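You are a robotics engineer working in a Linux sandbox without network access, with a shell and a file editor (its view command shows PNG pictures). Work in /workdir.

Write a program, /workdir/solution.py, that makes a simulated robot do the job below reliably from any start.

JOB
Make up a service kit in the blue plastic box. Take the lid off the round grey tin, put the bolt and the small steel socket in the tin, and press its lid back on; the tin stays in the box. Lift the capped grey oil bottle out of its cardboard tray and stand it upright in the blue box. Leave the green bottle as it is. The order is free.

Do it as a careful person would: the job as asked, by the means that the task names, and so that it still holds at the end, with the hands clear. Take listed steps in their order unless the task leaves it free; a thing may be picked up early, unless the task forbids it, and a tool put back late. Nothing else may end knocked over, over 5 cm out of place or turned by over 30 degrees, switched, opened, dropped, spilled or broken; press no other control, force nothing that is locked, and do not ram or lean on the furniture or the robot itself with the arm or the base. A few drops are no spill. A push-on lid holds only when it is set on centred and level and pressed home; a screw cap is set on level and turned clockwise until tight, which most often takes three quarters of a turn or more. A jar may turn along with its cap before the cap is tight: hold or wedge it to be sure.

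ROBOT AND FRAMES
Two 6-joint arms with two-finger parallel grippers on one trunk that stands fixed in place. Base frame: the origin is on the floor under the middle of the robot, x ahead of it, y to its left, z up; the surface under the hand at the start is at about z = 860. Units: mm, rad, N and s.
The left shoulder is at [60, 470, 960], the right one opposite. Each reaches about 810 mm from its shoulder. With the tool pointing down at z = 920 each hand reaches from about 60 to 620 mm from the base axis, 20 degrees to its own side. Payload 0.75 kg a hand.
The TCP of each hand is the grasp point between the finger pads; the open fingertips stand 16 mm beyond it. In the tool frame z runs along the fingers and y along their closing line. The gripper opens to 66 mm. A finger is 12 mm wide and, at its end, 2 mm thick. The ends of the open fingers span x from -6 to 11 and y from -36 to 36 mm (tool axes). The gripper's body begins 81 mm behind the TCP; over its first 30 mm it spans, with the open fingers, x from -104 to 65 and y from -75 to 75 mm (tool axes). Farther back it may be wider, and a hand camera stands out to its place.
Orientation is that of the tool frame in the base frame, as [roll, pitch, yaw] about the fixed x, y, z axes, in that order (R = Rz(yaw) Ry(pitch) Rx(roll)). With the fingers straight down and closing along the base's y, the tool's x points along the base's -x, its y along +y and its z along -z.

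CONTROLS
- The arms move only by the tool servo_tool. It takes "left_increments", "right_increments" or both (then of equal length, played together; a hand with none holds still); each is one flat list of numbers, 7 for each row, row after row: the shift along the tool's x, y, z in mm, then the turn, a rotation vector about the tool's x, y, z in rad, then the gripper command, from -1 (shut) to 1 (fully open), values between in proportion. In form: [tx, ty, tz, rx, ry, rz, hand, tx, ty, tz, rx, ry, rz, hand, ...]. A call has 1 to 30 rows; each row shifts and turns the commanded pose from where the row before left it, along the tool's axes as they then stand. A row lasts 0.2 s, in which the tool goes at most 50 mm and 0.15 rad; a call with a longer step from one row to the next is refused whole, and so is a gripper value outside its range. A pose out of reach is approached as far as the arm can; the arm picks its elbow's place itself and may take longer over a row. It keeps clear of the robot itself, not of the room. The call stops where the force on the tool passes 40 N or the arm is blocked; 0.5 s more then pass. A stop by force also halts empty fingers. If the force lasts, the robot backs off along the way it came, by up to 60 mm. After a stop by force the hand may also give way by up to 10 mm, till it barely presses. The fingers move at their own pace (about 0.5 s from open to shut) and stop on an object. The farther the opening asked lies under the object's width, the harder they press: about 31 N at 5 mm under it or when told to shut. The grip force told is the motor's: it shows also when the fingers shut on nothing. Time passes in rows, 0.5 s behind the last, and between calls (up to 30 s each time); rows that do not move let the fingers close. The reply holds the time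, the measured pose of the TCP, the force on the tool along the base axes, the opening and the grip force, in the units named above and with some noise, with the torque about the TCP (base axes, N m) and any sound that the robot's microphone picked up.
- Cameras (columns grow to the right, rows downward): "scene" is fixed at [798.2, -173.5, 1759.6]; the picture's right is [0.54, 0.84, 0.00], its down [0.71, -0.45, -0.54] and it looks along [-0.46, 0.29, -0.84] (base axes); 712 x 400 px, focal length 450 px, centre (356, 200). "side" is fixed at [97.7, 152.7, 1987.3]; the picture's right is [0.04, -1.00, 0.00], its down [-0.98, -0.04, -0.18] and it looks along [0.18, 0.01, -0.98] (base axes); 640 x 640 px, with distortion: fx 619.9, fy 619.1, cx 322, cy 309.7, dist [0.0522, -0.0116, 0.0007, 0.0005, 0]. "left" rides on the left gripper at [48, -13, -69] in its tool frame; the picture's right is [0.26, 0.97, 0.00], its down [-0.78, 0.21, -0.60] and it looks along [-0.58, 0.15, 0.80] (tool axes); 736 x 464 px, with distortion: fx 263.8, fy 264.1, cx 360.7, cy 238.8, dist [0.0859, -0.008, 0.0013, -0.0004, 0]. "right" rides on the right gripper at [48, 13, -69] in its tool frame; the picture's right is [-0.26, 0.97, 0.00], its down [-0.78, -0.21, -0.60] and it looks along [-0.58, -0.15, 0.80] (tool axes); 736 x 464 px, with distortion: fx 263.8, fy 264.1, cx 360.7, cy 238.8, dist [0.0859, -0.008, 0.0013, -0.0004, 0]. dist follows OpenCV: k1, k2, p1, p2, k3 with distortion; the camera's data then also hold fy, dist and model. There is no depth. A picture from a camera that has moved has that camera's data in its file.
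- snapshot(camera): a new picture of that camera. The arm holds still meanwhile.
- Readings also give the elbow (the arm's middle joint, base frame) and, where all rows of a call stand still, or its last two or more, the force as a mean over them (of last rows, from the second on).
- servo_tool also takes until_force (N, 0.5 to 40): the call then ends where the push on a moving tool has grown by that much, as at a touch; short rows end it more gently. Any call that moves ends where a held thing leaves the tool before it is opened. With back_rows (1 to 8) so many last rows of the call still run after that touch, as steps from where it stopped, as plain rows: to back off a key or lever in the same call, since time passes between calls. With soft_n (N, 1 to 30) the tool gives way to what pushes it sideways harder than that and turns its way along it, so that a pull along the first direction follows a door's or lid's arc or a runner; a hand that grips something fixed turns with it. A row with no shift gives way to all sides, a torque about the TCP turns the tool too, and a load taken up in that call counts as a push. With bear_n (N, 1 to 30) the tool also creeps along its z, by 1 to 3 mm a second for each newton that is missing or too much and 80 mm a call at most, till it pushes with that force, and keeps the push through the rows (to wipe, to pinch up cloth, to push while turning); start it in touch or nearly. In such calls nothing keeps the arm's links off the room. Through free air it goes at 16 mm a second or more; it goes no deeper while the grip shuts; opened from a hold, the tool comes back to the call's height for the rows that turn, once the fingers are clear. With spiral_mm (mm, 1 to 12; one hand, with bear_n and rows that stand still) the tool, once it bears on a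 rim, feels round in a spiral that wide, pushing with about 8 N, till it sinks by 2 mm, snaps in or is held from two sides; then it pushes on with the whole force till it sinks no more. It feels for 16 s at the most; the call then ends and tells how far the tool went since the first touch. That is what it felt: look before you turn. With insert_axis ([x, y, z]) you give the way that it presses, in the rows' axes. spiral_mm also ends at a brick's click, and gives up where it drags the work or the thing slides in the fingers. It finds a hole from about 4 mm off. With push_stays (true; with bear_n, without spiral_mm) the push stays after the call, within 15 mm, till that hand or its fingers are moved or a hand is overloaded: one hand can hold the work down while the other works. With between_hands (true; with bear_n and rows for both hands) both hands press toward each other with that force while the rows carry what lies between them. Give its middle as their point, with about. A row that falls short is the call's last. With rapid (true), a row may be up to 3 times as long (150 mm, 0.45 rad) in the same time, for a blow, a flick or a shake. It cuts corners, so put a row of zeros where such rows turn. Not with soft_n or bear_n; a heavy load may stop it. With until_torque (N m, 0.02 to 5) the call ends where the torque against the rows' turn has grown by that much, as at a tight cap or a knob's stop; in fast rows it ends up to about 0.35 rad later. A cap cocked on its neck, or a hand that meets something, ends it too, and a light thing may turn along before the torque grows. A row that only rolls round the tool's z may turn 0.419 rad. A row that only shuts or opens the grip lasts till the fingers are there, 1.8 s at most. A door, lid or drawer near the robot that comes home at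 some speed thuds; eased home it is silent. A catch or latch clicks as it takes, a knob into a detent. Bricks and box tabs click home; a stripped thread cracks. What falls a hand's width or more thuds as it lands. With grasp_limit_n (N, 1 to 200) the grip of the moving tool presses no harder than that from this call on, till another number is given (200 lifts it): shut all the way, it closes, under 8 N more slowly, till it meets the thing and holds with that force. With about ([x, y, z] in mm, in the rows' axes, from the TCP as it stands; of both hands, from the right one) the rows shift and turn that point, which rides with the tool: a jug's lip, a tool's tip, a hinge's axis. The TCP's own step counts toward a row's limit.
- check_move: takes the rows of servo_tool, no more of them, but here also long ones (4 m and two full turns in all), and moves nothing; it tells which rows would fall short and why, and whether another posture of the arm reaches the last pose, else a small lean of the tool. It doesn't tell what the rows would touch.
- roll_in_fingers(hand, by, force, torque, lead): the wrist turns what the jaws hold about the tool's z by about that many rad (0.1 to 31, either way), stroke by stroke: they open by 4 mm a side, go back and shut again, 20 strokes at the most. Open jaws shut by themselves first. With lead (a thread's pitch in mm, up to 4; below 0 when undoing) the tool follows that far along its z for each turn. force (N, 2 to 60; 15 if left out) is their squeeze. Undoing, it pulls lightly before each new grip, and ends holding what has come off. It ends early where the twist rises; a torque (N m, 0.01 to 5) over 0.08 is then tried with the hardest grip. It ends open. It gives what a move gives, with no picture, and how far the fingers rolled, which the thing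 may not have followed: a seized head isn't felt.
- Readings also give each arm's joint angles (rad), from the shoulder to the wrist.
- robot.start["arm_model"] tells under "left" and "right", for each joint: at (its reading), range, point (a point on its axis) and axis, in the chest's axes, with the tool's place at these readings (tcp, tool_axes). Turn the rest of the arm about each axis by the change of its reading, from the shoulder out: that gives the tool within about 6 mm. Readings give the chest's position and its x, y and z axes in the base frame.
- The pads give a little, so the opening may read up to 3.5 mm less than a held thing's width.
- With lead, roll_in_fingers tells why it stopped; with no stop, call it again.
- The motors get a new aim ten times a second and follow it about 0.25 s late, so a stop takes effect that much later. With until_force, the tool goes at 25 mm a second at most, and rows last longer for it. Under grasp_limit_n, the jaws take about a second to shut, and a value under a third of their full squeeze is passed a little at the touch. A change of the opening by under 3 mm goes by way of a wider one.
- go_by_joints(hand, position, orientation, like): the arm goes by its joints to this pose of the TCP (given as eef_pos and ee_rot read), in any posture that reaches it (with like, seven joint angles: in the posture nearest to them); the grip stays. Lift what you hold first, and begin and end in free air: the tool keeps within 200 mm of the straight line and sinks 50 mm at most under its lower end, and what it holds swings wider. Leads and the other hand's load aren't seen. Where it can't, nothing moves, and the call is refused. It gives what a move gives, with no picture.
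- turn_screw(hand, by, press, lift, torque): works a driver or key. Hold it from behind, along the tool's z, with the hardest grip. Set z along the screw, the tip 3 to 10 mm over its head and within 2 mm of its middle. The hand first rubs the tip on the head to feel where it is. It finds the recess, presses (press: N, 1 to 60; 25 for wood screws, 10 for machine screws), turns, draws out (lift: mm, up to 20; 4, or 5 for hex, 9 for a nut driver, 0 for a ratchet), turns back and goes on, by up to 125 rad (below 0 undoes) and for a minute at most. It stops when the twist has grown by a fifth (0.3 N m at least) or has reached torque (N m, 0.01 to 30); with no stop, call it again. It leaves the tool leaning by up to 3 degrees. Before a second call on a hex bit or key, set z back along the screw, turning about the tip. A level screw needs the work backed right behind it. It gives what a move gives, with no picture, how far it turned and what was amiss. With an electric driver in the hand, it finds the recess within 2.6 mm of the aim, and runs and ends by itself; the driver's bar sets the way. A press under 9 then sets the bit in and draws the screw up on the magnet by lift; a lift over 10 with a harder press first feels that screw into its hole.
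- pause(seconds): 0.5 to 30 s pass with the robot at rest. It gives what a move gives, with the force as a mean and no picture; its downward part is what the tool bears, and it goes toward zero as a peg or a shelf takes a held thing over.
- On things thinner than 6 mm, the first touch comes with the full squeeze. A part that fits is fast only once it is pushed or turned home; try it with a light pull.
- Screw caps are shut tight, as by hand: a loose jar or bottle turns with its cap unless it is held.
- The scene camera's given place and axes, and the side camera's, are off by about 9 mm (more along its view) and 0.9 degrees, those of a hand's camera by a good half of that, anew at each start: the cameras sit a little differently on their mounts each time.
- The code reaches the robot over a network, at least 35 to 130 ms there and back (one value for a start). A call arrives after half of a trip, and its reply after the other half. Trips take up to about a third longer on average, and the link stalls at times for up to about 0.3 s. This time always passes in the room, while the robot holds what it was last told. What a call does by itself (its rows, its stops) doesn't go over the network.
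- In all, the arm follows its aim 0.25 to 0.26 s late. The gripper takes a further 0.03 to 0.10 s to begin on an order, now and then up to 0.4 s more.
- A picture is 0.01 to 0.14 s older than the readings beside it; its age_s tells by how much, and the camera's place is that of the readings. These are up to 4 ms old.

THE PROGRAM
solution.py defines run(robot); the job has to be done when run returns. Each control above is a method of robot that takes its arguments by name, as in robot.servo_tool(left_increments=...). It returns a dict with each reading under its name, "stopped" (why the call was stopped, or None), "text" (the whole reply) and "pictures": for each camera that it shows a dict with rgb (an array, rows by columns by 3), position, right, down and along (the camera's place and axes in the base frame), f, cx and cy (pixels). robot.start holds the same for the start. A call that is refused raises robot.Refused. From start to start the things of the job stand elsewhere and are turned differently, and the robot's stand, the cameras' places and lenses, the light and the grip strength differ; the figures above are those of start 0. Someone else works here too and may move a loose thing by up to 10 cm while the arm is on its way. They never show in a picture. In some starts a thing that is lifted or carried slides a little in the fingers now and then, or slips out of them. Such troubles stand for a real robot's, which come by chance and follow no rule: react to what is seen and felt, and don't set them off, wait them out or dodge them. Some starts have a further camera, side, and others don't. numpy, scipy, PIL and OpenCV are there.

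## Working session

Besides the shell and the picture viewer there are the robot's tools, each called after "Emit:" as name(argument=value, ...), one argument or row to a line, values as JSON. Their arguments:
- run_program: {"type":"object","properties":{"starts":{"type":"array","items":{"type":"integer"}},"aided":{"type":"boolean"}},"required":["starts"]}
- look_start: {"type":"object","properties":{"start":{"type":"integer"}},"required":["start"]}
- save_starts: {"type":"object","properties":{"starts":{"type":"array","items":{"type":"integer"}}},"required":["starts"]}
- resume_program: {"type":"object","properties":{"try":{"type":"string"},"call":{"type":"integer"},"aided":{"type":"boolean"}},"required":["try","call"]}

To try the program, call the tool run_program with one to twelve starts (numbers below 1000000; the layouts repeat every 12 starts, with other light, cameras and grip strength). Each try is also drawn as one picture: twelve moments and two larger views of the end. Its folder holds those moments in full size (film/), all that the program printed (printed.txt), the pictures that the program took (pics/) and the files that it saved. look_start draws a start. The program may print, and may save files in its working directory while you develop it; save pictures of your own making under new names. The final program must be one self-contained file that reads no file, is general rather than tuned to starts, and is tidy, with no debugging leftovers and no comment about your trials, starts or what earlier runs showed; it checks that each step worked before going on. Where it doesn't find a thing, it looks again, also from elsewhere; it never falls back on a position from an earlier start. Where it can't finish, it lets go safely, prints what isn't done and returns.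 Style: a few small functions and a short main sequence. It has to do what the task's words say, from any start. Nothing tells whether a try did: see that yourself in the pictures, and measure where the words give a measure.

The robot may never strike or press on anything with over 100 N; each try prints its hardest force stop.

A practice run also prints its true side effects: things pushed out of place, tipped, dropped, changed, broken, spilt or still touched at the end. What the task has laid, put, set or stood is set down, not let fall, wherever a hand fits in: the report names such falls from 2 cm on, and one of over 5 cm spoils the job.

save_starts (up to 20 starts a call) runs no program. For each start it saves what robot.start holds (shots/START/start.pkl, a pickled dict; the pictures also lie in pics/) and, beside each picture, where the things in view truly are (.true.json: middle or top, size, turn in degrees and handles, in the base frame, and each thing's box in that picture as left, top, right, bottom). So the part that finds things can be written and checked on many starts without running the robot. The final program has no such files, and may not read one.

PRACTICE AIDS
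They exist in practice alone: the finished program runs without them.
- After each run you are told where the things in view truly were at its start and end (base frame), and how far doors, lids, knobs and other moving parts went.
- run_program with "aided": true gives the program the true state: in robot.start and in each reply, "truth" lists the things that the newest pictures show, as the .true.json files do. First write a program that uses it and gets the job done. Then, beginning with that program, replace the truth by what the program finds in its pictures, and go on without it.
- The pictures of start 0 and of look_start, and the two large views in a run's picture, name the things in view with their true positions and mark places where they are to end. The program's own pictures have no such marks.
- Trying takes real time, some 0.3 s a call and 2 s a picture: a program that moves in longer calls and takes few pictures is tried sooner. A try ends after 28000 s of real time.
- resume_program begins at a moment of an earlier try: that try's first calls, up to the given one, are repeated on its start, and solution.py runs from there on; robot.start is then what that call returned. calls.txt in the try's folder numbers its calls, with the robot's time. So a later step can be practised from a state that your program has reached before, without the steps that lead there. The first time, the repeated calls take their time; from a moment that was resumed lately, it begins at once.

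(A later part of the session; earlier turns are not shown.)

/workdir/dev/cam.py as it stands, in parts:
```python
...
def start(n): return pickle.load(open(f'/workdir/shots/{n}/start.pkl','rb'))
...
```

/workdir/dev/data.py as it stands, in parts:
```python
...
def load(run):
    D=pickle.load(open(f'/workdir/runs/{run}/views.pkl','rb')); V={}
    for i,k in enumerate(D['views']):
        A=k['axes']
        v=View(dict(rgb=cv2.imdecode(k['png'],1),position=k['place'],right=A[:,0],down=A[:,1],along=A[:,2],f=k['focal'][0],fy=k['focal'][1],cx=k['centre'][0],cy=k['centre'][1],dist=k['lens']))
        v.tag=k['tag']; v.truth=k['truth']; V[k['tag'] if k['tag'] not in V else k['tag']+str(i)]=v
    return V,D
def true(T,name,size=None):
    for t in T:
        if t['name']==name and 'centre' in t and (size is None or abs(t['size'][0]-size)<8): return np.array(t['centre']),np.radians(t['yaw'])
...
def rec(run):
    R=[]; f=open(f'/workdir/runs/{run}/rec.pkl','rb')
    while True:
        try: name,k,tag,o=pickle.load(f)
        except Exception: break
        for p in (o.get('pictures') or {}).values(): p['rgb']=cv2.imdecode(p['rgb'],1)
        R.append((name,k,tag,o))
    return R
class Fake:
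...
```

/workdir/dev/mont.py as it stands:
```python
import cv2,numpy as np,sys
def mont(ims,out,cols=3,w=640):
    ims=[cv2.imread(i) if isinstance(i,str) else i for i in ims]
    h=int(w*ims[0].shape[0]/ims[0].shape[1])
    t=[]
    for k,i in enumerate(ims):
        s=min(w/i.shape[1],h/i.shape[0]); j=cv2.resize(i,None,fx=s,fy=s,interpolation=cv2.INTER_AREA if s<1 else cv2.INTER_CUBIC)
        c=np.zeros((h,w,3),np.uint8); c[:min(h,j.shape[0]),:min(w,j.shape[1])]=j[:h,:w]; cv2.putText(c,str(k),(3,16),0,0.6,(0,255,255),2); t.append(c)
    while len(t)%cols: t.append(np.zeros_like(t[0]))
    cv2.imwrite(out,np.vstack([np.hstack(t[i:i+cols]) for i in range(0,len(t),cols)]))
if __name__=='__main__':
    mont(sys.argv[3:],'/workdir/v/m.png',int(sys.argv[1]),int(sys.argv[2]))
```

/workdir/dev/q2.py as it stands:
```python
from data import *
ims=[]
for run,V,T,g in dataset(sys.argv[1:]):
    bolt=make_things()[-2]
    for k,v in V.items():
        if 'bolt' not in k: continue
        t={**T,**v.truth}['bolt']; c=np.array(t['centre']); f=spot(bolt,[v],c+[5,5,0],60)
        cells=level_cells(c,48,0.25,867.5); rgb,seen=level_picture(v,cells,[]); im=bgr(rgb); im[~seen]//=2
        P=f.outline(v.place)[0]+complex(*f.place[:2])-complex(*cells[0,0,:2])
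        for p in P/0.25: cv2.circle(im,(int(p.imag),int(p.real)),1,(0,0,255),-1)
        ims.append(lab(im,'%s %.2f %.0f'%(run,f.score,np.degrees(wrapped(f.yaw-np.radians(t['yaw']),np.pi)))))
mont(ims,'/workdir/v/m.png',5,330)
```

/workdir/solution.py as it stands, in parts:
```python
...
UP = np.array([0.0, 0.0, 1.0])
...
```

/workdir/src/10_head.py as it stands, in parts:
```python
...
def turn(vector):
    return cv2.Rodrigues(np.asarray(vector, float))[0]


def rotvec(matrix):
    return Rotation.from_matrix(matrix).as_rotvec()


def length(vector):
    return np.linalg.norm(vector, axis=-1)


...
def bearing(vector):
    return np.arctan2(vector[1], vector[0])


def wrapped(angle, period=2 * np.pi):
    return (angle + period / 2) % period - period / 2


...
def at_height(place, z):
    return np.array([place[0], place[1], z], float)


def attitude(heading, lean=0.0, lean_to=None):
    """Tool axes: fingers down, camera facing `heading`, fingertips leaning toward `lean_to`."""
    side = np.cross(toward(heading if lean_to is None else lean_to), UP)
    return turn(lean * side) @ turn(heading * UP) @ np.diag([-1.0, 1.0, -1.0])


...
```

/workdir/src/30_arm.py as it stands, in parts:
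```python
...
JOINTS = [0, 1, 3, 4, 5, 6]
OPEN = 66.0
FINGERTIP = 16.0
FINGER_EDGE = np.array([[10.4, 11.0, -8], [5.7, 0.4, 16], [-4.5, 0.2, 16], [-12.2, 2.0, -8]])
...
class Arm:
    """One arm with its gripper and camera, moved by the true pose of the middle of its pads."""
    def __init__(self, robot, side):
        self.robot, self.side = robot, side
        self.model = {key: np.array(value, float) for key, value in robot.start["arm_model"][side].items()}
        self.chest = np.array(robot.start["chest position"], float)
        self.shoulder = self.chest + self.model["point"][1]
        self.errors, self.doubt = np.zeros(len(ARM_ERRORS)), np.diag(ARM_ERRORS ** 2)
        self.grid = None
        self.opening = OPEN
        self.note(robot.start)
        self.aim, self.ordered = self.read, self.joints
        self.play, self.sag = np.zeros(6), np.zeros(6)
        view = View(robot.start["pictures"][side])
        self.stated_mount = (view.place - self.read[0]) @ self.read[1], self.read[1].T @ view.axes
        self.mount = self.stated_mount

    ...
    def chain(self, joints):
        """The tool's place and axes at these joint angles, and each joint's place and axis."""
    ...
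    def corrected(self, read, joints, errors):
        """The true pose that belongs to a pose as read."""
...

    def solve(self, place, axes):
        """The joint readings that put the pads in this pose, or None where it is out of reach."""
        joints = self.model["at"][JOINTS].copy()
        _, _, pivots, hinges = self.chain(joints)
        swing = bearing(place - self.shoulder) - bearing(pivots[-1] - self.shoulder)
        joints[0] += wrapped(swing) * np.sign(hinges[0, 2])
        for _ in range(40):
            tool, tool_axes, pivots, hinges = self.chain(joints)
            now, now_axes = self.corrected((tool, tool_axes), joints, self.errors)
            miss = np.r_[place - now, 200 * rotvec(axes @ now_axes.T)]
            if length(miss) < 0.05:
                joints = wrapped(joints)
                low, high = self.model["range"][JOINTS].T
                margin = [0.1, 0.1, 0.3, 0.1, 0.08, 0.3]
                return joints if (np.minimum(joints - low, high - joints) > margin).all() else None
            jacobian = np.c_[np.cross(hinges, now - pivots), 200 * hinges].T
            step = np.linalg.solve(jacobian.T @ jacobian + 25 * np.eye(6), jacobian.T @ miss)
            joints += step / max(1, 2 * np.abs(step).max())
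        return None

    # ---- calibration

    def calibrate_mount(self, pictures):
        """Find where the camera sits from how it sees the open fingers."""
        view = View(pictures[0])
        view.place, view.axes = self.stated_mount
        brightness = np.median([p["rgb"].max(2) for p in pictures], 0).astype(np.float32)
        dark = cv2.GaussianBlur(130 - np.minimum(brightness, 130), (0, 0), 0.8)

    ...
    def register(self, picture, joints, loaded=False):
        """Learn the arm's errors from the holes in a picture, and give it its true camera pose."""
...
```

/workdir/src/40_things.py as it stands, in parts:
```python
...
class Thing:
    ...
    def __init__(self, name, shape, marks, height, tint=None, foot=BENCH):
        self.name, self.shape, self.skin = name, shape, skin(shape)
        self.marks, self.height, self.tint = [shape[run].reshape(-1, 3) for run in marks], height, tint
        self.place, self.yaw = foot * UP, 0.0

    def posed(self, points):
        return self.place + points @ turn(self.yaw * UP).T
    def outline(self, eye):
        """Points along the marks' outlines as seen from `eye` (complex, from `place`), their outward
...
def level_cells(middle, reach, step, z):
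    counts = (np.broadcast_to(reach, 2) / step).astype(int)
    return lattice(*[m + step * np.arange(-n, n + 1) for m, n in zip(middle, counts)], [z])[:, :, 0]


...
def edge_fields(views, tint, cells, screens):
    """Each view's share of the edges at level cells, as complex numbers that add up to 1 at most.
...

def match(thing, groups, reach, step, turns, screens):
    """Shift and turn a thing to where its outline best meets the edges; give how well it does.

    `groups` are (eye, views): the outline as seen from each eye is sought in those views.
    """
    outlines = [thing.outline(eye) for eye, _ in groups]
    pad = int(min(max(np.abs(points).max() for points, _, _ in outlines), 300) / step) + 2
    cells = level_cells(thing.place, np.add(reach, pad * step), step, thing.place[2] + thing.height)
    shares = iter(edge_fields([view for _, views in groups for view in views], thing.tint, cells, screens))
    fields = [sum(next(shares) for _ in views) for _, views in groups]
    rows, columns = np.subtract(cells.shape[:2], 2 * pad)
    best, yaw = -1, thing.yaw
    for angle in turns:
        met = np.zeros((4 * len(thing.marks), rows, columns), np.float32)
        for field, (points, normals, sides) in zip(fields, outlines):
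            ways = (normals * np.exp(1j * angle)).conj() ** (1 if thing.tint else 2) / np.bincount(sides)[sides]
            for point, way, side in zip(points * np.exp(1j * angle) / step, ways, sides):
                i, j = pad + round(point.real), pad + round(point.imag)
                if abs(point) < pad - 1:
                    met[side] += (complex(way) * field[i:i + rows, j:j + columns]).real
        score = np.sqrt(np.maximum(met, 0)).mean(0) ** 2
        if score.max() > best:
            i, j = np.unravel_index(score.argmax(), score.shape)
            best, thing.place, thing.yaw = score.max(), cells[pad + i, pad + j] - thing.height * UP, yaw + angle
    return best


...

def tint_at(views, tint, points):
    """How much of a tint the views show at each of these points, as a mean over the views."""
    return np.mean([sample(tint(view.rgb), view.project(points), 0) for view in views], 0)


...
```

View /workdir/v/m.png

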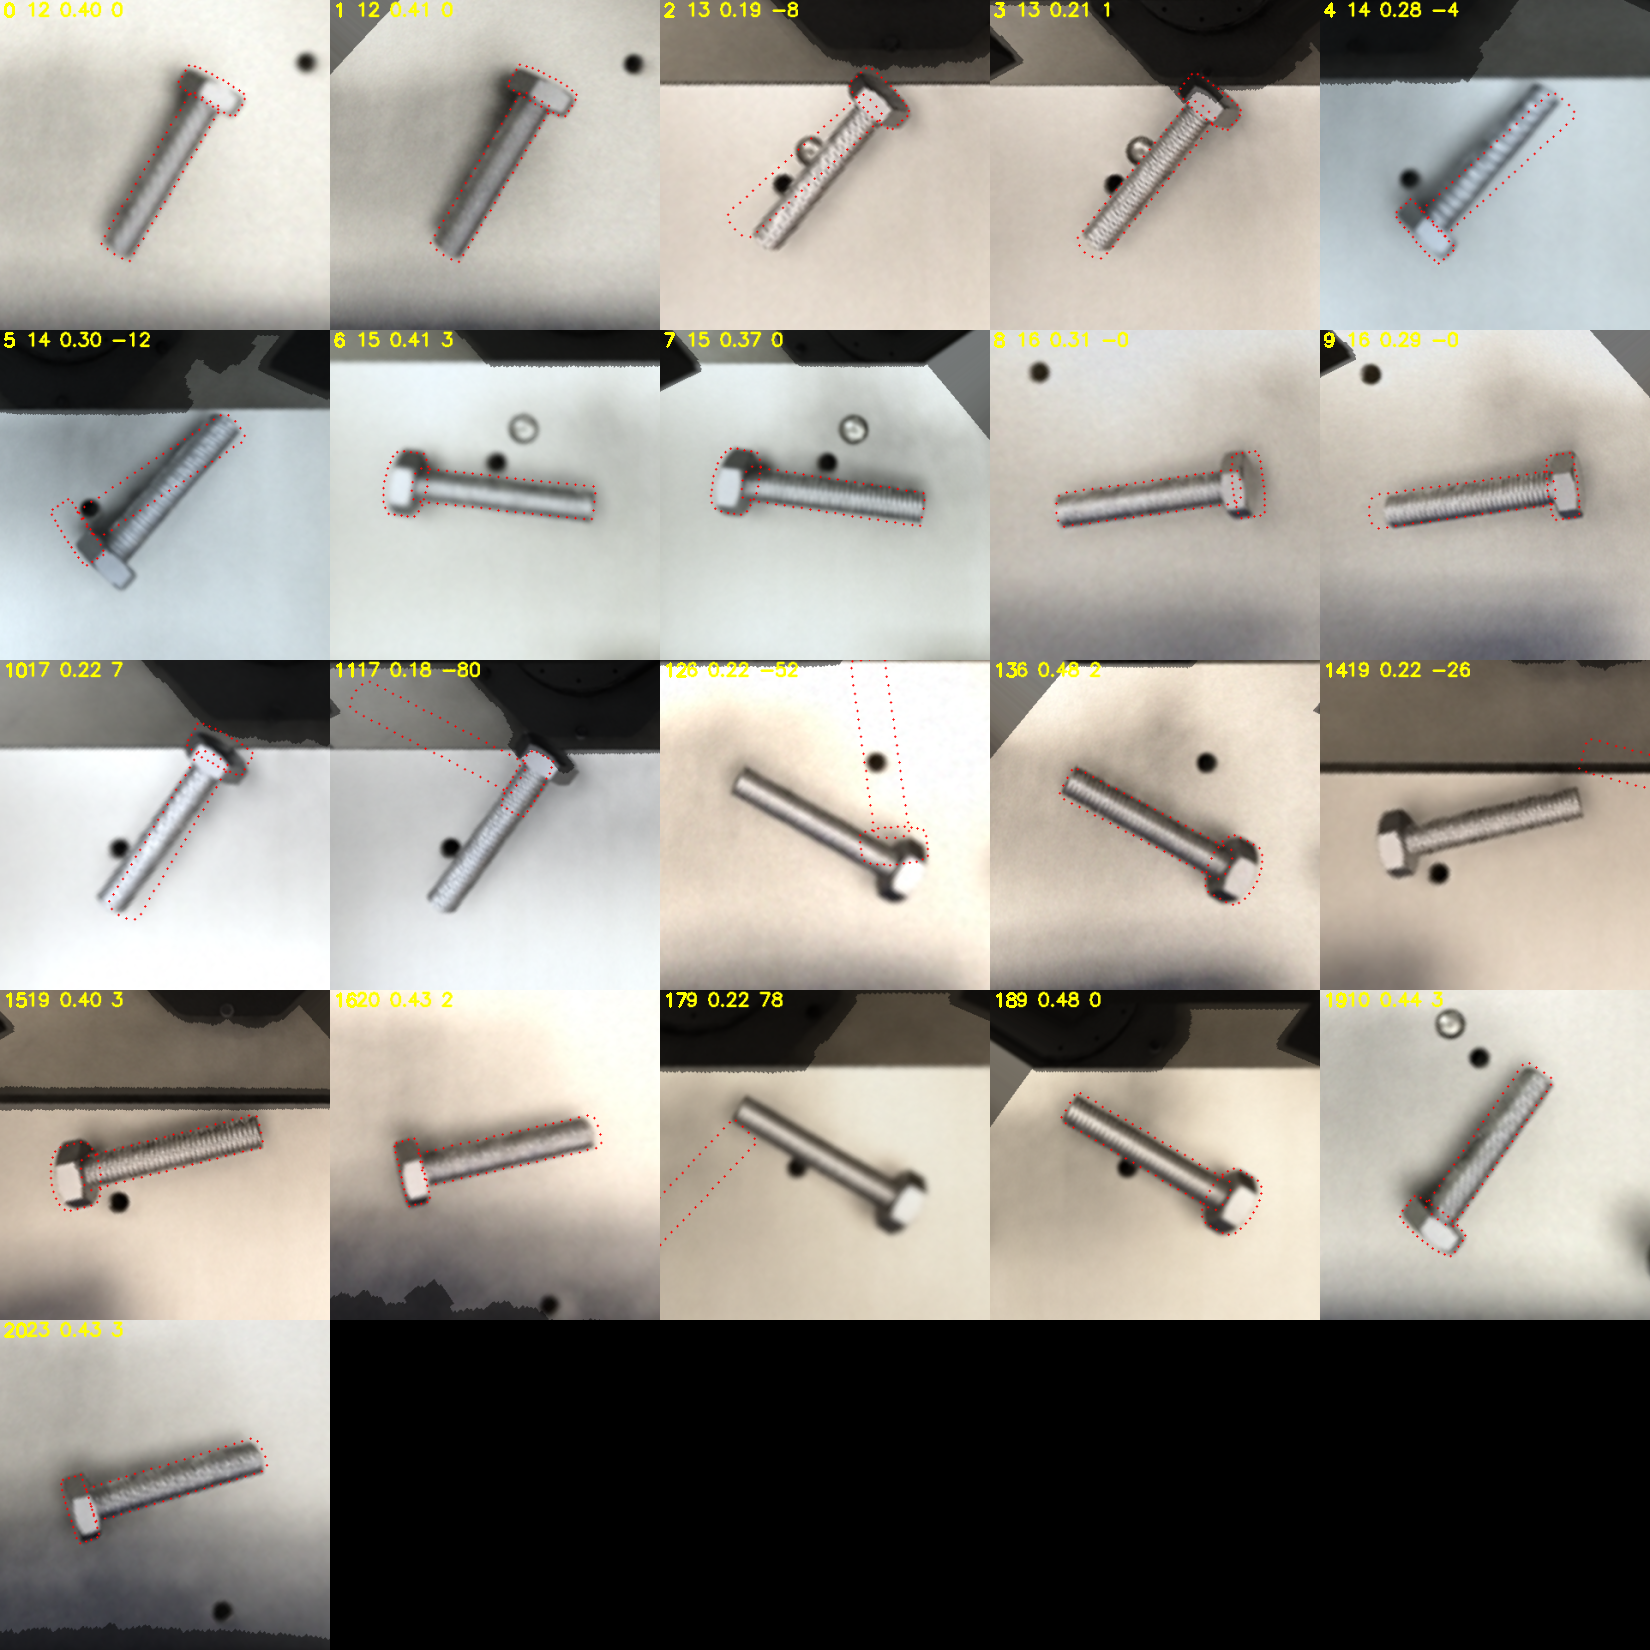

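```bash
cd /workdir; python - <<'E'
s=open('src/40_things.py').read()
old=s[s.index('def match('):s.index('def tint_at')]
new='''def match(thing, groups, reach, step, turns, screens, count=1):
    """Copies of a thing, shifted and turned to where its outline best meets the edges, each with a `score`.

    `groups` are (eye, views): the outline as seen from each eye is sought in those views.
    """
    outlines = [thing.outline(eye) for eye, _ in groups]
    pad = int(min(max(np.abs(points).max() for points, _, _ in outlines), 300) / step) + 2
    cells = level_cells(thing.place, np.add(reach, pad * step), step, thing.place[2] + thing.height)
    shares = iter(edge_fields([view for _, views in groups for view in views], thing.tint, cells, screens))
    fields = [sum(next(shares) for _ in views) for _, views in groups]
    weights = np.bincount(np.concatenate([sides for _, _, sides in outlines]))
    rows, columns = np.subtract(cells.shape[:2], 2 * pad)
    scores, angles = np.zeros((2, rows, columns), np.float32)
    for angle in turns:
        met = np.zeros((len(weights), rows, columns), np.float32)
        for field, (points, normals, sides) in zip(fields, outlines):
            ways = (normals * np.exp(1j * angle)).conj() ** (1 if thing.tint else 2) / np.bincount(sides)[sides]
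            for point, way, side in zip(points * np.exp(1j * angle) / step, ways, sides):
                i, j = pad + round(point.real), pad + round(point.imag)
                if abs(point) < pad - 1:
                    met[side] += (complex(way) * field[i:i + rows, j:j + columns]).real
        score = np.average(np.sqrt(np.maximum(met, 0)), 0, weights) ** 2
        angles[score > scores] = angle
        scores = np.maximum(scores, score)
    peaks = np.argsort(-scores * (scores == ndimage.maximum_filter(scores, 7)), None)[:count]
    return [thing.moved(cells[pad + i, pad + j] - thing.height * UP, thing.yaw + angles[i, j], scores[i, j])
            for i, j in zip(*np.unravel_index(peaks, scores.shape))]


def spot(thing, views, middle, reach, screens=()):
    """A copy of the thing where the views best show it within reach of `middle`."""
    guess, overhead = thing.moved(at_height(middle, thing.place[2]), thing.yaw), 1e6 * UP
    radius = np.abs(guess.outline(overhead)[0])
    step = max(1.5, radius.min() / 25)
    swing = 1.5 * step / radius.max() * (np.ptp(radius) > 1)
    turns = np.arange(0, np.pi * len(thing.marks), swing) if swing else [0.0]
    groups = [(view.place, [view]) for view in views]
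    return max((match(rough, groups, 16, step / 3, np.unique(np.linspace(-swing, swing, 7)), screens)[0]
                for rough in match(guess, [(overhead, views)], reach, step, turns, screens, 4)),
               key=lambda found: found.score)


'''
s=s.replace(old,new)
s=s.replace('''        self.place, self.yaw = foot * UP, 0.0

''','''        self.place, self.yaw, self.score = foot * UP, 0.0, 0.0

    def moved(self, place, yaw, score=0.0):
        twin = copy.copy(self)
        twin.place, twin.yaw, twin.score = place, yaw, score
        return twin

''')
open('src/40_things.py','w').write(s)
E
cd dev; python q2.py; python p1.py s
```

```text
12 box 0.27 -0.2,-0.1,-0°| tra 0.23 -1.3,-4.0,0°| oil 0.45 1.7,2.0| gre 0.34 2.2,-1.5| lid 0.58 -0.2,-0.1| g0.37/0.00 bol 0.38 0.5,0.5,0°| soc 0.50 0.0,0.5| bol 0.37 -0.5,-0.5,-5°| bol 0.45 0.5,0.5,1°| soc 0.70 -0.5,1.0| soc 0.75 0.0,0.5| lid 0.79 0.3,0.4| lid 0.87 0.3,0.4| 15s
13 box 0.29 -0.2,-0.1,-0°| tra 0.19 -1.3,-2.7,-0°| oil 0.57 1.7,-0.2| gre 0.47 1.2,1.8| lid 0.62 -0.2,-0.1| g0.00/0.37 bol 0.49 1.0,0.0,2°| soc 0.61 0.0,1.0| bol 0.47 1.5,-0.5,2°| bol 0.37 1.5,0.0,1°| soc 0.62 -0.5,0.0| soc 0.76 0.0,-0.5| lid 0.82 0.3,0.4| lid 0.89 0.3,0.4| 15s
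14 box 0.32 -0.2,-0.3,-0°| tra 0.26 -1.3,-2.0,-0°| oil 0.32 1.7,-0.5| gre 0.30 0.2,1.5| lid 0.36 -0.2,-0.3| g0.46/0.00 bol 0.38 -0.5,0.5,1°| soc 0.56 0.0,0.5| bol 0.39 0.0,-0.5,2°| bol 0.56 0.0,-0.5,2°| soc 0.66 -1.5,1.5| soc 0.67 -1.5,1.5| lid 0.43 0.3,0.2| lid 0.58 0.3,0.2| 14s
15 box 0.27 -0.2,-0.3,-0°| tra 0.28 -1.3,-3.3,-0°| oil 0.45 0.7,0.7| gre 0.37 2.2,-0.3| lid 0.51 -0.2,0.7| g0.40/0.00 bol 0.46 0.0,-0.5,0°| soc 0.49 0.0,0.5| bol 0.48 0.0,0.0,2°| bol 0.43 0.0,1.0,2°| soc 0.63 0.0,1.0| soc 0.68 0.0,1.0| lid 0.73 0.3,0.2| lid 0.85 0.3,0.7| 13s
16 box 0.21 -0.2,-0.1,-0°| tra 0.22 -1.3,-2.7,-0°| oil 0.49 1.2,0.3| gre 0.47 0.7,0.3| lid 0.62 -0.2,0.4| g0.00/0.42 bol 0.55 1.0,-1.0,1°| soc 0.55 0.0,0.0| bol 0.49 1.0,-0.5,1°| bol 0.44 1.0,-0.5,0°| soc 0.65 0.5,0.0| soc 0.68 -1.0,1.5| lid 0.84 0.3,0.4| lid 0.90 0.3,0.4| 11s
17 box 0.42 -0.8,-1.0,0°| tra 0.26 0.0,-2.0,-0°| oil 0.39 -2.5,0.5| gre 0.29 -1.0,1.5| lid 0.43 -0.3,0.0| g0.23/0.00 bol 0.50 1.0,0.0,3°| soc 0.62 -1.5,0.5| bol 0.52 1.0,0.0,1°| bol 0.40 1.5,0.0,2°| soc 0.69 -1.5,1.0| lid 0.60 0.2,0.5| lid 0.76 0.7,0.5| 13s
6 box 0.20 -1.4,-0.2,-0°| tra 0.22 -2.7,-4.0,0°| oil 0.58 -0.2,-0.5| gre 0.40 -0.2,-1.5| lid 0.65 0.1,0.3| g0.37/0.00 bol 0.55 0.5,-0.5,2°| soc 0.65 0.0,0.0| bol 0.57 1.0,0.0,1°| bol 0.54 0.5,0.0,1°| soc 0.72 -1.5,0.5| soc 0.77 -1.0,2.0| lid 0.85 0.6,0.8| lid 0.91 0.1,0.3| 14s
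19 box 0.17 -0.3,-1.5,-0°| tra 0.19 -2.0,-3.3,1°| oil 0.40 2.0,1.2| gre 0.45 -0.0,0.2| lid 0.62 -0.3,-0.5| g0.27/0.00 bol 0.47 0.0,0.0,2°| soc 0.61 0.5,-0.5| bol 0.52 0.0,-0.5,2°| bol 0.44 0.0,-0.5,2°| soc 0.52 0.0,-0.5| soc 0.59 -1.5,1.0| lid 0.85 -0.3,0.0| lid 0.90 -0.3,0.0| 12s
20 box 0.20 1.2,-0.1,-0°| tra 0.22 -1.3,-2.7,1°| oil 0.44 0.7,0.8| gre 0.40 0.7,-0.2| lid 0.66 0.2,-0.1| g0.32/0.00 bol 0.53 0.0,0.5,2°| soc 0.60 0.5,0.0| bol 0.54 -0.5,1.0,2°| soc 0.61 -1.0,0.5| soc 0.69 -1.0,0.0| lid 0.86 0.2,0.4| lid 0.91 0.2,0.4| 12s
9 box 0.18 -0.2,-0.1,-0°| tra 0.20 -1.3,-1.3,1°| oil 0.68 -1.3,-0.8| gre 0.44 -0.3,-0.3| lid 0.64 0.3,-0.1| g0.48/0.00 bol 0.51 0.0,-1.5,0°| soc 0.60 0.5,-0.5| bol 0.50 1.0,0.0,2°| bol 0.51 1.0,0.0,2°| soc 0.69 -0.5,-1.5| soc 0.74 -0.5,-1.5| lid 0.85 -0.2,0.4| lid 0.92 -0.2,0.4| 12s
10 box 0.22 -1.2,-0.1,0°| tra 0.20 -2.0,-2.7,0°| oil 0.54 1.5,0.8| gre 0.48 -1.5,-0.7| lid 0.59 -0.2,0.4| g0.39/0.00 bol 0.37 0.0,0.0,2°| soc 0.72 0.0,0.5| bol 0.42 -0.5,-1.5,6°| soc 0.72 0.0,0.5| lid 0.82 0.3,0.4| lid 0.88 1.3,1.4| 12s
23 box 0.31 -0.2,-0.1,-0°| tra 0.22 -1.3,-4.0,-0°| oil 0.42 1.7,-0.5| gre 0.36 1.2,0.5| lid 0.62 -0.2,-0.1| g0.00/0.42 bol 0.53 0.0,0.5,1°| soc 0.59 0.0,-1.0| bol 0.46 -3.0,0.0,3°| soc 0.68 -1.0,0.5| soc 0.70 -1.0,1.0| lid 0.81 -0.2,0.4| lid 0.89 0.3,0.4| 14s
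```

View /workdir/v/m.png

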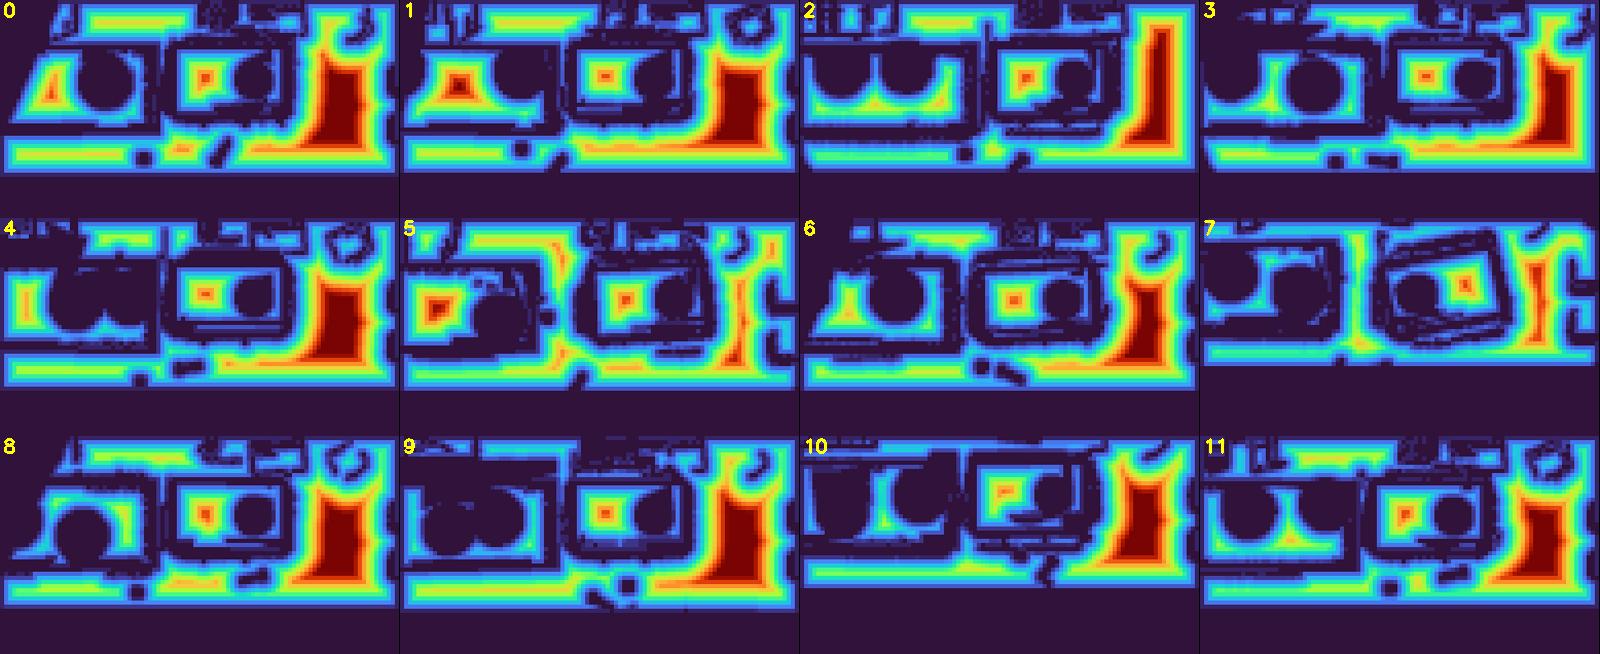

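```bash
cd /workdir/dev; cat > q3.py <<'E'
from data import *
import time
S=pickle.load(open('/workdir/shots/7/start.pkl','rb'))
a=Arm(Fake(S),'left'); np.set_printoptions(precision=2)
print(a.model['range'][JOINTS].T, a.model['at'])
t=time.time()
for p in ((481,-162,1080),(481,-162,1175),(478,-150,1170),(463,242,1080),(463,242,1175),(401,284,1080),(450,-60,1175),(500,-10,1175)):
    p=np.array(p,float); h=bearing(p-a.shoulder); print(p)
    for l in (0.8,1.0,1.2,1.4,1.57,1.7): print('   ',l,a.solve(p,attitude(h,l)))
print((time.time()-t)/48)
for p in ((200,450,1130),(180,480,1130),(220,450,1100),(160,560,1100)):
    p=np.array(p,float); print(p,a.solve(p,attitude(bearing(p-a.shoulder),0.1)))
E
python q3.py; grep -h -i "mass\|weight\|kg" -r /workdir/shots/0/pics/*.true.json | head -3; python -c "
import json;T=json.load(open('/workdir/shots/0/pics/000_scene.true.json'))
for t in T['things']: print(t)
print([k for k in T])"
```

```text
[[-3.05 -1.82  0.03 -3.05 -1.83 -3.05]
 [ 3.05  1.22  3.11  3.05  2.2   3.05]] [ 1.04  0.2   0.    1.11 -0.    1.85  1.04]
[ 481. -162. 1080.]
    0.8 None
    1.0 None
    1.2 None
    1.4 [ 0.98  0.84  0.73 -0.    0.17 -0.  ]
    1.57 [ 0.98  0.83  0.86 -0.   -0.12  0.  ]
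    1.7 [ 0.98  0.86  0.89 -0.   -0.31 -0.  ]
[ 481. -162. 1175.]
    0.8 None
    1.0 None
    1.2 None
    1.4 None
    1.57 [ 0.98  0.87  0.47  0.    0.24 -0.  ]
    1.7 None
[ 478. -150. 1170.]
    0.8 None
    1.0 None
    1.2 None
    1.4 [ 0.98  0.87  0.36  0.    0.51 -0.  ]
    1.57 [ 0.98  0.76  0.69  0.    0.12 -0.  ]
    1.7 [ 0.98  0.76  0.78 -0.   -0.1   0.  ]
[ 463.  242. 1080.]
    0.8 [ 0.51 -0.12  1.83  0.    0.62 -0.  ]
    1.0 [ 0.51 -0.18  2.    0.    0.32 -0.  ]
    1.2 None
    1.4 [ 0.51 -0.17  2.27 -0.   -0.35 -0.  ]
    1.57 None
    1.7 None
[ 463.  242. 1175.]
    0.8 [ 0.51 -0.11  1.51  0.    0.94 -0.  ]
    1.0 [ 0.51 -0.21  1.71  0.    0.63 -0.  ]
    1.2 [ 0.51 -0.27  1.89  0.    0.32 -0.  ]
    1.4 None
    1.57 [ 0.51 -0.27  2.14 -0.   -0.29 -0.  ]
    1.7 None
[ 401.  284. 1080.]
    0.8 [ 0.5  -0.36  2.07  0.    0.63 -0.  ]
    1.0 [ 0.5  -0.43  2.23  0.    0.34 -0.  ]
    1.2 [ 0.5  -0.46  2.37 -0.02  0.03  0.02]
    1.4 [ 0.5  -0.44  2.5  -0.   -0.32 -0.  ]
    1.57 None
    1.7 None
[ 450.  -60. 1175.]
    0.8 None
    1.0 [ 0.94  0.56  0.67  0.    0.92 -0.  ]
    1.2 [ 0.94  0.41  1.03 -0.    0.5  -0.  ]
    1.4 [ 0.94  0.36  1.24  0.    0.14 -0.  ]
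    1.57 [ 0.94  0.36  1.35 -0.   -0.14 -0.  ]
    1.7 [ 0.94  0.38  1.41 -0.   -0.35 -0.  ]
[ 500.  -10. 1175.]
    0.8 None
    1.0 [ 0.83  0.51  0.75  0.    0.88 -0.  ]
    1.2 [ 0.83  0.38  1.07 -0.    0.48 -0.  ]
    1.4 [ 0.83  0.34  1.28 -0.    0.13  0.  ]
    1.57 [ 0.83  0.34  1.39 -0.   -0.15 -0.  ]
    1.7 [ 0.83  0.36  1.44 -0.   -0.36 -0.  ]
0.01562977333863576
[ 200.  450. 1130.] [ 0.14 -0.73  1.94  0.    1.83 -0.  ]
[ 180.  480. 1130.] [-0.08 -0.8   1.97  0.    1.87 -0.  ]
[ 220.  450. 1100.] [ 0.12 -0.7   2.03  0.    1.71 -0.  ]
[ 160.  560. 1100.] [-0.73 -0.79  2.07  0.    1.76 -0.  ]
{'name': 'bolt tin', 'centre': [450.0, -130.0, 899.0], 'size': [86.0, 86.0, 70.0], 'yaw': -90.0, 'tilt': 0, 'foot_top_z': [864.0, 934.0], 'box': [258, 289, 299, 319]}
{'name': 'bolt', 'centre': [275.0, -54.0, 869.0], 'size': [58.0, 20.0, 17.0], 'yaw': -31.0, 'tilt': 0, 'foot_top_z': [860.0, 877.0], 'box': [269, 206, 278, 231]}
{'name': 'socket', 'centre': [259.0, 136.0, 874.0], 'size': [19.0, 18.0, 28.0], 'yaw': -120.0, 'tilt': 0, 'foot_top_z': [860.0, 888.0], 'box': [336, 170, 344, 182]}
{'name': 'slideway oil bottle', 'centre': [443.0, 230.0, 974.0], 'size': [117.0, 58.0, 223.0], 'yaw': -92.0, 'tilt': 0, 'foot_top_z': [863.0, 1086.0], 'box': [392, 160, 452, 233]}
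{'name': 'box', 'top': [450.0, -70.0, 864.0], 'size': [265.0, 165.0], 'yaw': -90.0}
{'name': 'coolant bottle', 'centre': [464.0, 490.0, 974.0], 'size': [117.0, 58.0, 223.0], 'yaw': -131.0, 'tilt': 0, 'foot_top_z': [863.0, 1086.0], 'box': [483, 115, 554, 184]}
{'name': 'lid', 'centre': [443.0, 230.0, 1078.0], 'size': [40.0, 40.0, 22.0], 'yaw': -92.0, 'tilt': 0, 'foot_top_z': [1067.0, 1089.0], 'box': [419, 149, 441, 172]}
{'name': 'lid', 'centre': [450.0, -130.0, 942.0], 'size': [91.0, 91.0, 44.0], 'yaw': -90.0, 'tilt': 0, 'foot_top_z': [920.0, 964.0], 'handles': [[450.0, -130.0, 959.0]], 'box': [250, 265, 298, 311]}
{'name': 'parts box', 'centre': [450.0, -70.0, 897.0], 'size': [300.0, 200.0, 75.0], 'yaw': -90.0, 'tilt': 0, 'foot_top_z': [860.0, 935.0], 'box': [213, 204, 387, 354]}
{'name': 'spare cardboard tray', 'centre': [430.0, 340.0, 886.0], 'size': [206.0, 459.0, 52.0], 'yaw': 0.0, 'tilt': 0, 'foot_top_z': [860.0, 912.0], 'box': [346, 113, 557, 273]}
{'name': 'inspection card', 'centre': [595.0, -190.0, 860.0], 'size': [127.0, 76.0, 1.0], 'yaw': -86.0, 'tilt': 0, 'foot_top_z': [860.0, 861.0], 'box': [246, 342, 324, 400]}
{'name': 'lid', 'centre': [464.0, 490.0, 1078.0], 'size': [40.0, 40.0, 22.0], 'yaw': -131.0, 'tilt': 0, 'foot_top_z': [1067.0, 1089.0], 'box': [525, 103, 548, 124]}
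['time_s', 'things']
```

```bash
cd /workdir/dev; cat > q3.py <<'E'
from data import *
for s in (7,2):
  S=pickle.load(open(f'/workdir/shots/{s}/start.pkl','rb'))
  for side in ('left','right'):
    a=Arm(Fake(S),side); np.set_printoptions(precision=3)
    p,A,P,H=a.chain(np.zeros(6)); print(side,p,A.ravel(),'\n',np.c_[P,H])
    print(a.read[0]-a.chain(a.joints)[0], rotvec(a.read[1]@a.chain(a.joints)[1].T))
E
python q3.py
```

```text
left [ 119.422  469.905 1759.888] [ 1.     0.001 -0.001 -0.001  1.     0.     0.001 -0.     1.   ] 
 [[  59.9    469.9    912.2      0.       0.      -1.   ]
 [  59.9    469.9    960.2     -0.       1.       0.   ]
 [ 119.475  469.862 1260.212   -0.       1.       0.   ]
 [ 119.483  469.908 1460.213   -0.      -0.      -1.   ]
 [ 119.528  469.887 1560.175   -0.       1.      -0.   ]
 [ 119.525  469.842 1664.882   -0.      -0.      -1.   ]]
[-0.067  0.227  0.63 ] [-0.    -0.001 -0.   ]
right [ 119.171 -470.098 1760.055] [ 1.    -0.001 -0.001  0.001  1.    -0.     0.001  0.     1.   ] 
 [[  59.9   -470.1    912.1      0.       0.       1.   ]
 [  59.9   -470.1    960.2     -0.       1.       0.   ]
 [ 119.418 -470.128 1260.17    -0.       1.      -0.   ]
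 [ 119.42  -470.053 1460.207   -0.       0.       1.   ]
 [ 119.321 -470.084 1560.243   -0.       1.       0.   ]
 [ 119.317 -470.088 1665.05    -0.      -0.       1.   ]]
[-0.255 -0.08  -0.29 ] [0.    0.001 0.001]
left [ 119.351  469.888 1759.756] [ 1.     0.001 -0.001 -0.001  1.     0.     0.001 -0.     1.   ] 
 [[  59.9    469.9    911.9      0.       0.      -1.   ]
 [  59.9    469.9    960.      -0.       1.       0.   ]
 [ 119.429  469.903 1260.057   -0.       1.       0.   ]
 [ 119.423  469.867 1460.031    0.       0.      -1.   ]
 [ 119.43   469.893 1560.04     0.       1.       0.   ]
 [ 119.475  469.926 1664.849    0.      -0.      -1.   ]]
[-0.202 -0.224 -0.01 ] [ 0. -0. -0.]
right [ 119.42  -470.065 1759.766] [ 1.    -0.001 -0.001  0.001  1.     0.     0.001 -0.     1.   ] 
 [[  59.9   -470.1    912.       0.       0.       1.   ]
 [  59.9   -470.1    960.      -0.       1.       0.   ]
 [ 119.502 -470.103 1260.001   -0.       1.       0.   ]
 [ 119.477 -470.082 1459.973    0.       0.       1.   ]
 [ 119.464 -470.071 1559.959   -0.       1.       0.   ]
 [ 119.493 -470.133 1664.763   -0.       0.       1.   ]]
[ 0.307 -0.255  0.164] [ 0.001 -0.    -0.001]
```

```bash
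cd /workdir; python - <<'E'
s=open('src/30_arm.py').read()
old=s[s.index('    def solve(self, place, axes):'):s.index('    # ---- calibration')]
new='''    def plain_joints(self, place, axes):
        """The joint angles of a faultless arm for this pose, with the elbow up."""
        tool, _, pivots, hinges = self.upright
        upper, fore = length(pivots[[2, 4]] - pivots[[1, 2]])
        crook = np.arcsin((pivots[2] - pivots[1])[0] / upper)
        wrist = place - length(tool - pivots[4]) * axes[:, 2] - pivots[1]
        bend = np.arccos(np.clip((wrist @ wrist - upper ** 2 - fore ** 2) / (2 * upper * fore), -1, 1))
        pitch = np.arctan2(length(wrist[:2]), wrist[2]) - np.arctan2(fore * np.sin(bend), upper + fore * np.cos(bend))
        hand = turn([0, -pitch - bend, 0]) @ turn(-bearing(wrist) * UP) @ axes
        roll = wrapped(bearing(hand[:, 2]), np.pi)
        hand = turn(-roll * UP) @ hand
        angles = [bearing(wrist), pitch - crook, bend + crook, roll, np.arctan2(*hand[::2, 2]), np.arctan2(*hand[1, :2])]
        return angles * np.sign(hinges.sum(1))

    def solve(self, place, axes):
        """The joint readings that put the pads in this pose, or None where it is out of reach."""
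        joints = self.plain_joints(place, axes) - self.errors[:6]
        now, now_axes = self.corrected(self.chain(joints)[:2], joints, self.errors)
        joints = self.plain_joints(2 * place - now, axes @ now_axes.T @ axes) - self.errors[:6]
        low, high = self.model["range"][JOINTS].T
        fits = length(place - now) < 40 and (np.minimum(joints - low, high - joints) > MARGIN).all()
        return joints if fits else None

'''
s=s.replace(old,new)
s=s.replace('''        self.shoulder = self.chest + self.model["point"][1]
''','''        self.shoulder = self.chest + self.model["point"][1]
        self.upright = self.chain(np.zeros(6))
''')
s=s.replace("OPEN = 66.0\n","MARGIN = np.array([0.1, 0.1, 0.35, 0.1, 0.08, 0.3])  # kept from the joints' stops\nOPEN = 66.0\n")
open('src/30_arm.py','w').write(s)
E
cd dev; cat > q3.py <<'E'
from data import *
import time
R=rec('010_start19'); S=R[0][3]; rng=np.random.default_rng(0); np.set_printoptions(precision=3)
for side in ('left','right'):
    a=Arm(Fake(S),side); a.calibrate_mount([S['pictures'][side]]); a.register(S['pictures'][side],a.joints); print(a.errors[:15])
    E=[];t=time.time()
    for i in range(2000):
        p=rng.uniform([200,-400,860],[550,400,1200]); A=attitude(bearing(p-a.shoulder)+rng.uniform(-1.5,1.5),rng.uniform(-.2,1.6)); q=a.solve(p,A)
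        if q is not None:
            n,N=a.corrected(a.chain(q)[:2],q,a.errors); E.append((length(n-p),length(rotvec(A@N.T))))
    print(len(E),np.percentile(E,[50,99,100],axis=0),(time.time()-t)/2000)
E
python q3.py
```

```text
[-0.012  0.01  -0.001  0.013  0.017 -0.002  3.989 -2.79   4.842 -0.     0.     0.    -0.038 -0.027 -0.05 ]
1145 [[0.017 0.   ]
 [0.018 0.   ]
 [0.7   0.   ]] 0.0012911499738693236
[-0.019 -0.001  0.     0.024  0.004  0.016  0.623  0.443  1.233  0.     0.    -0.    -0.006  0.005 -0.013]
1079 [[0.006 0.   ]
 [0.007 0.   ]
 [0.202 0.   ]] 0.0013071963787078858
```

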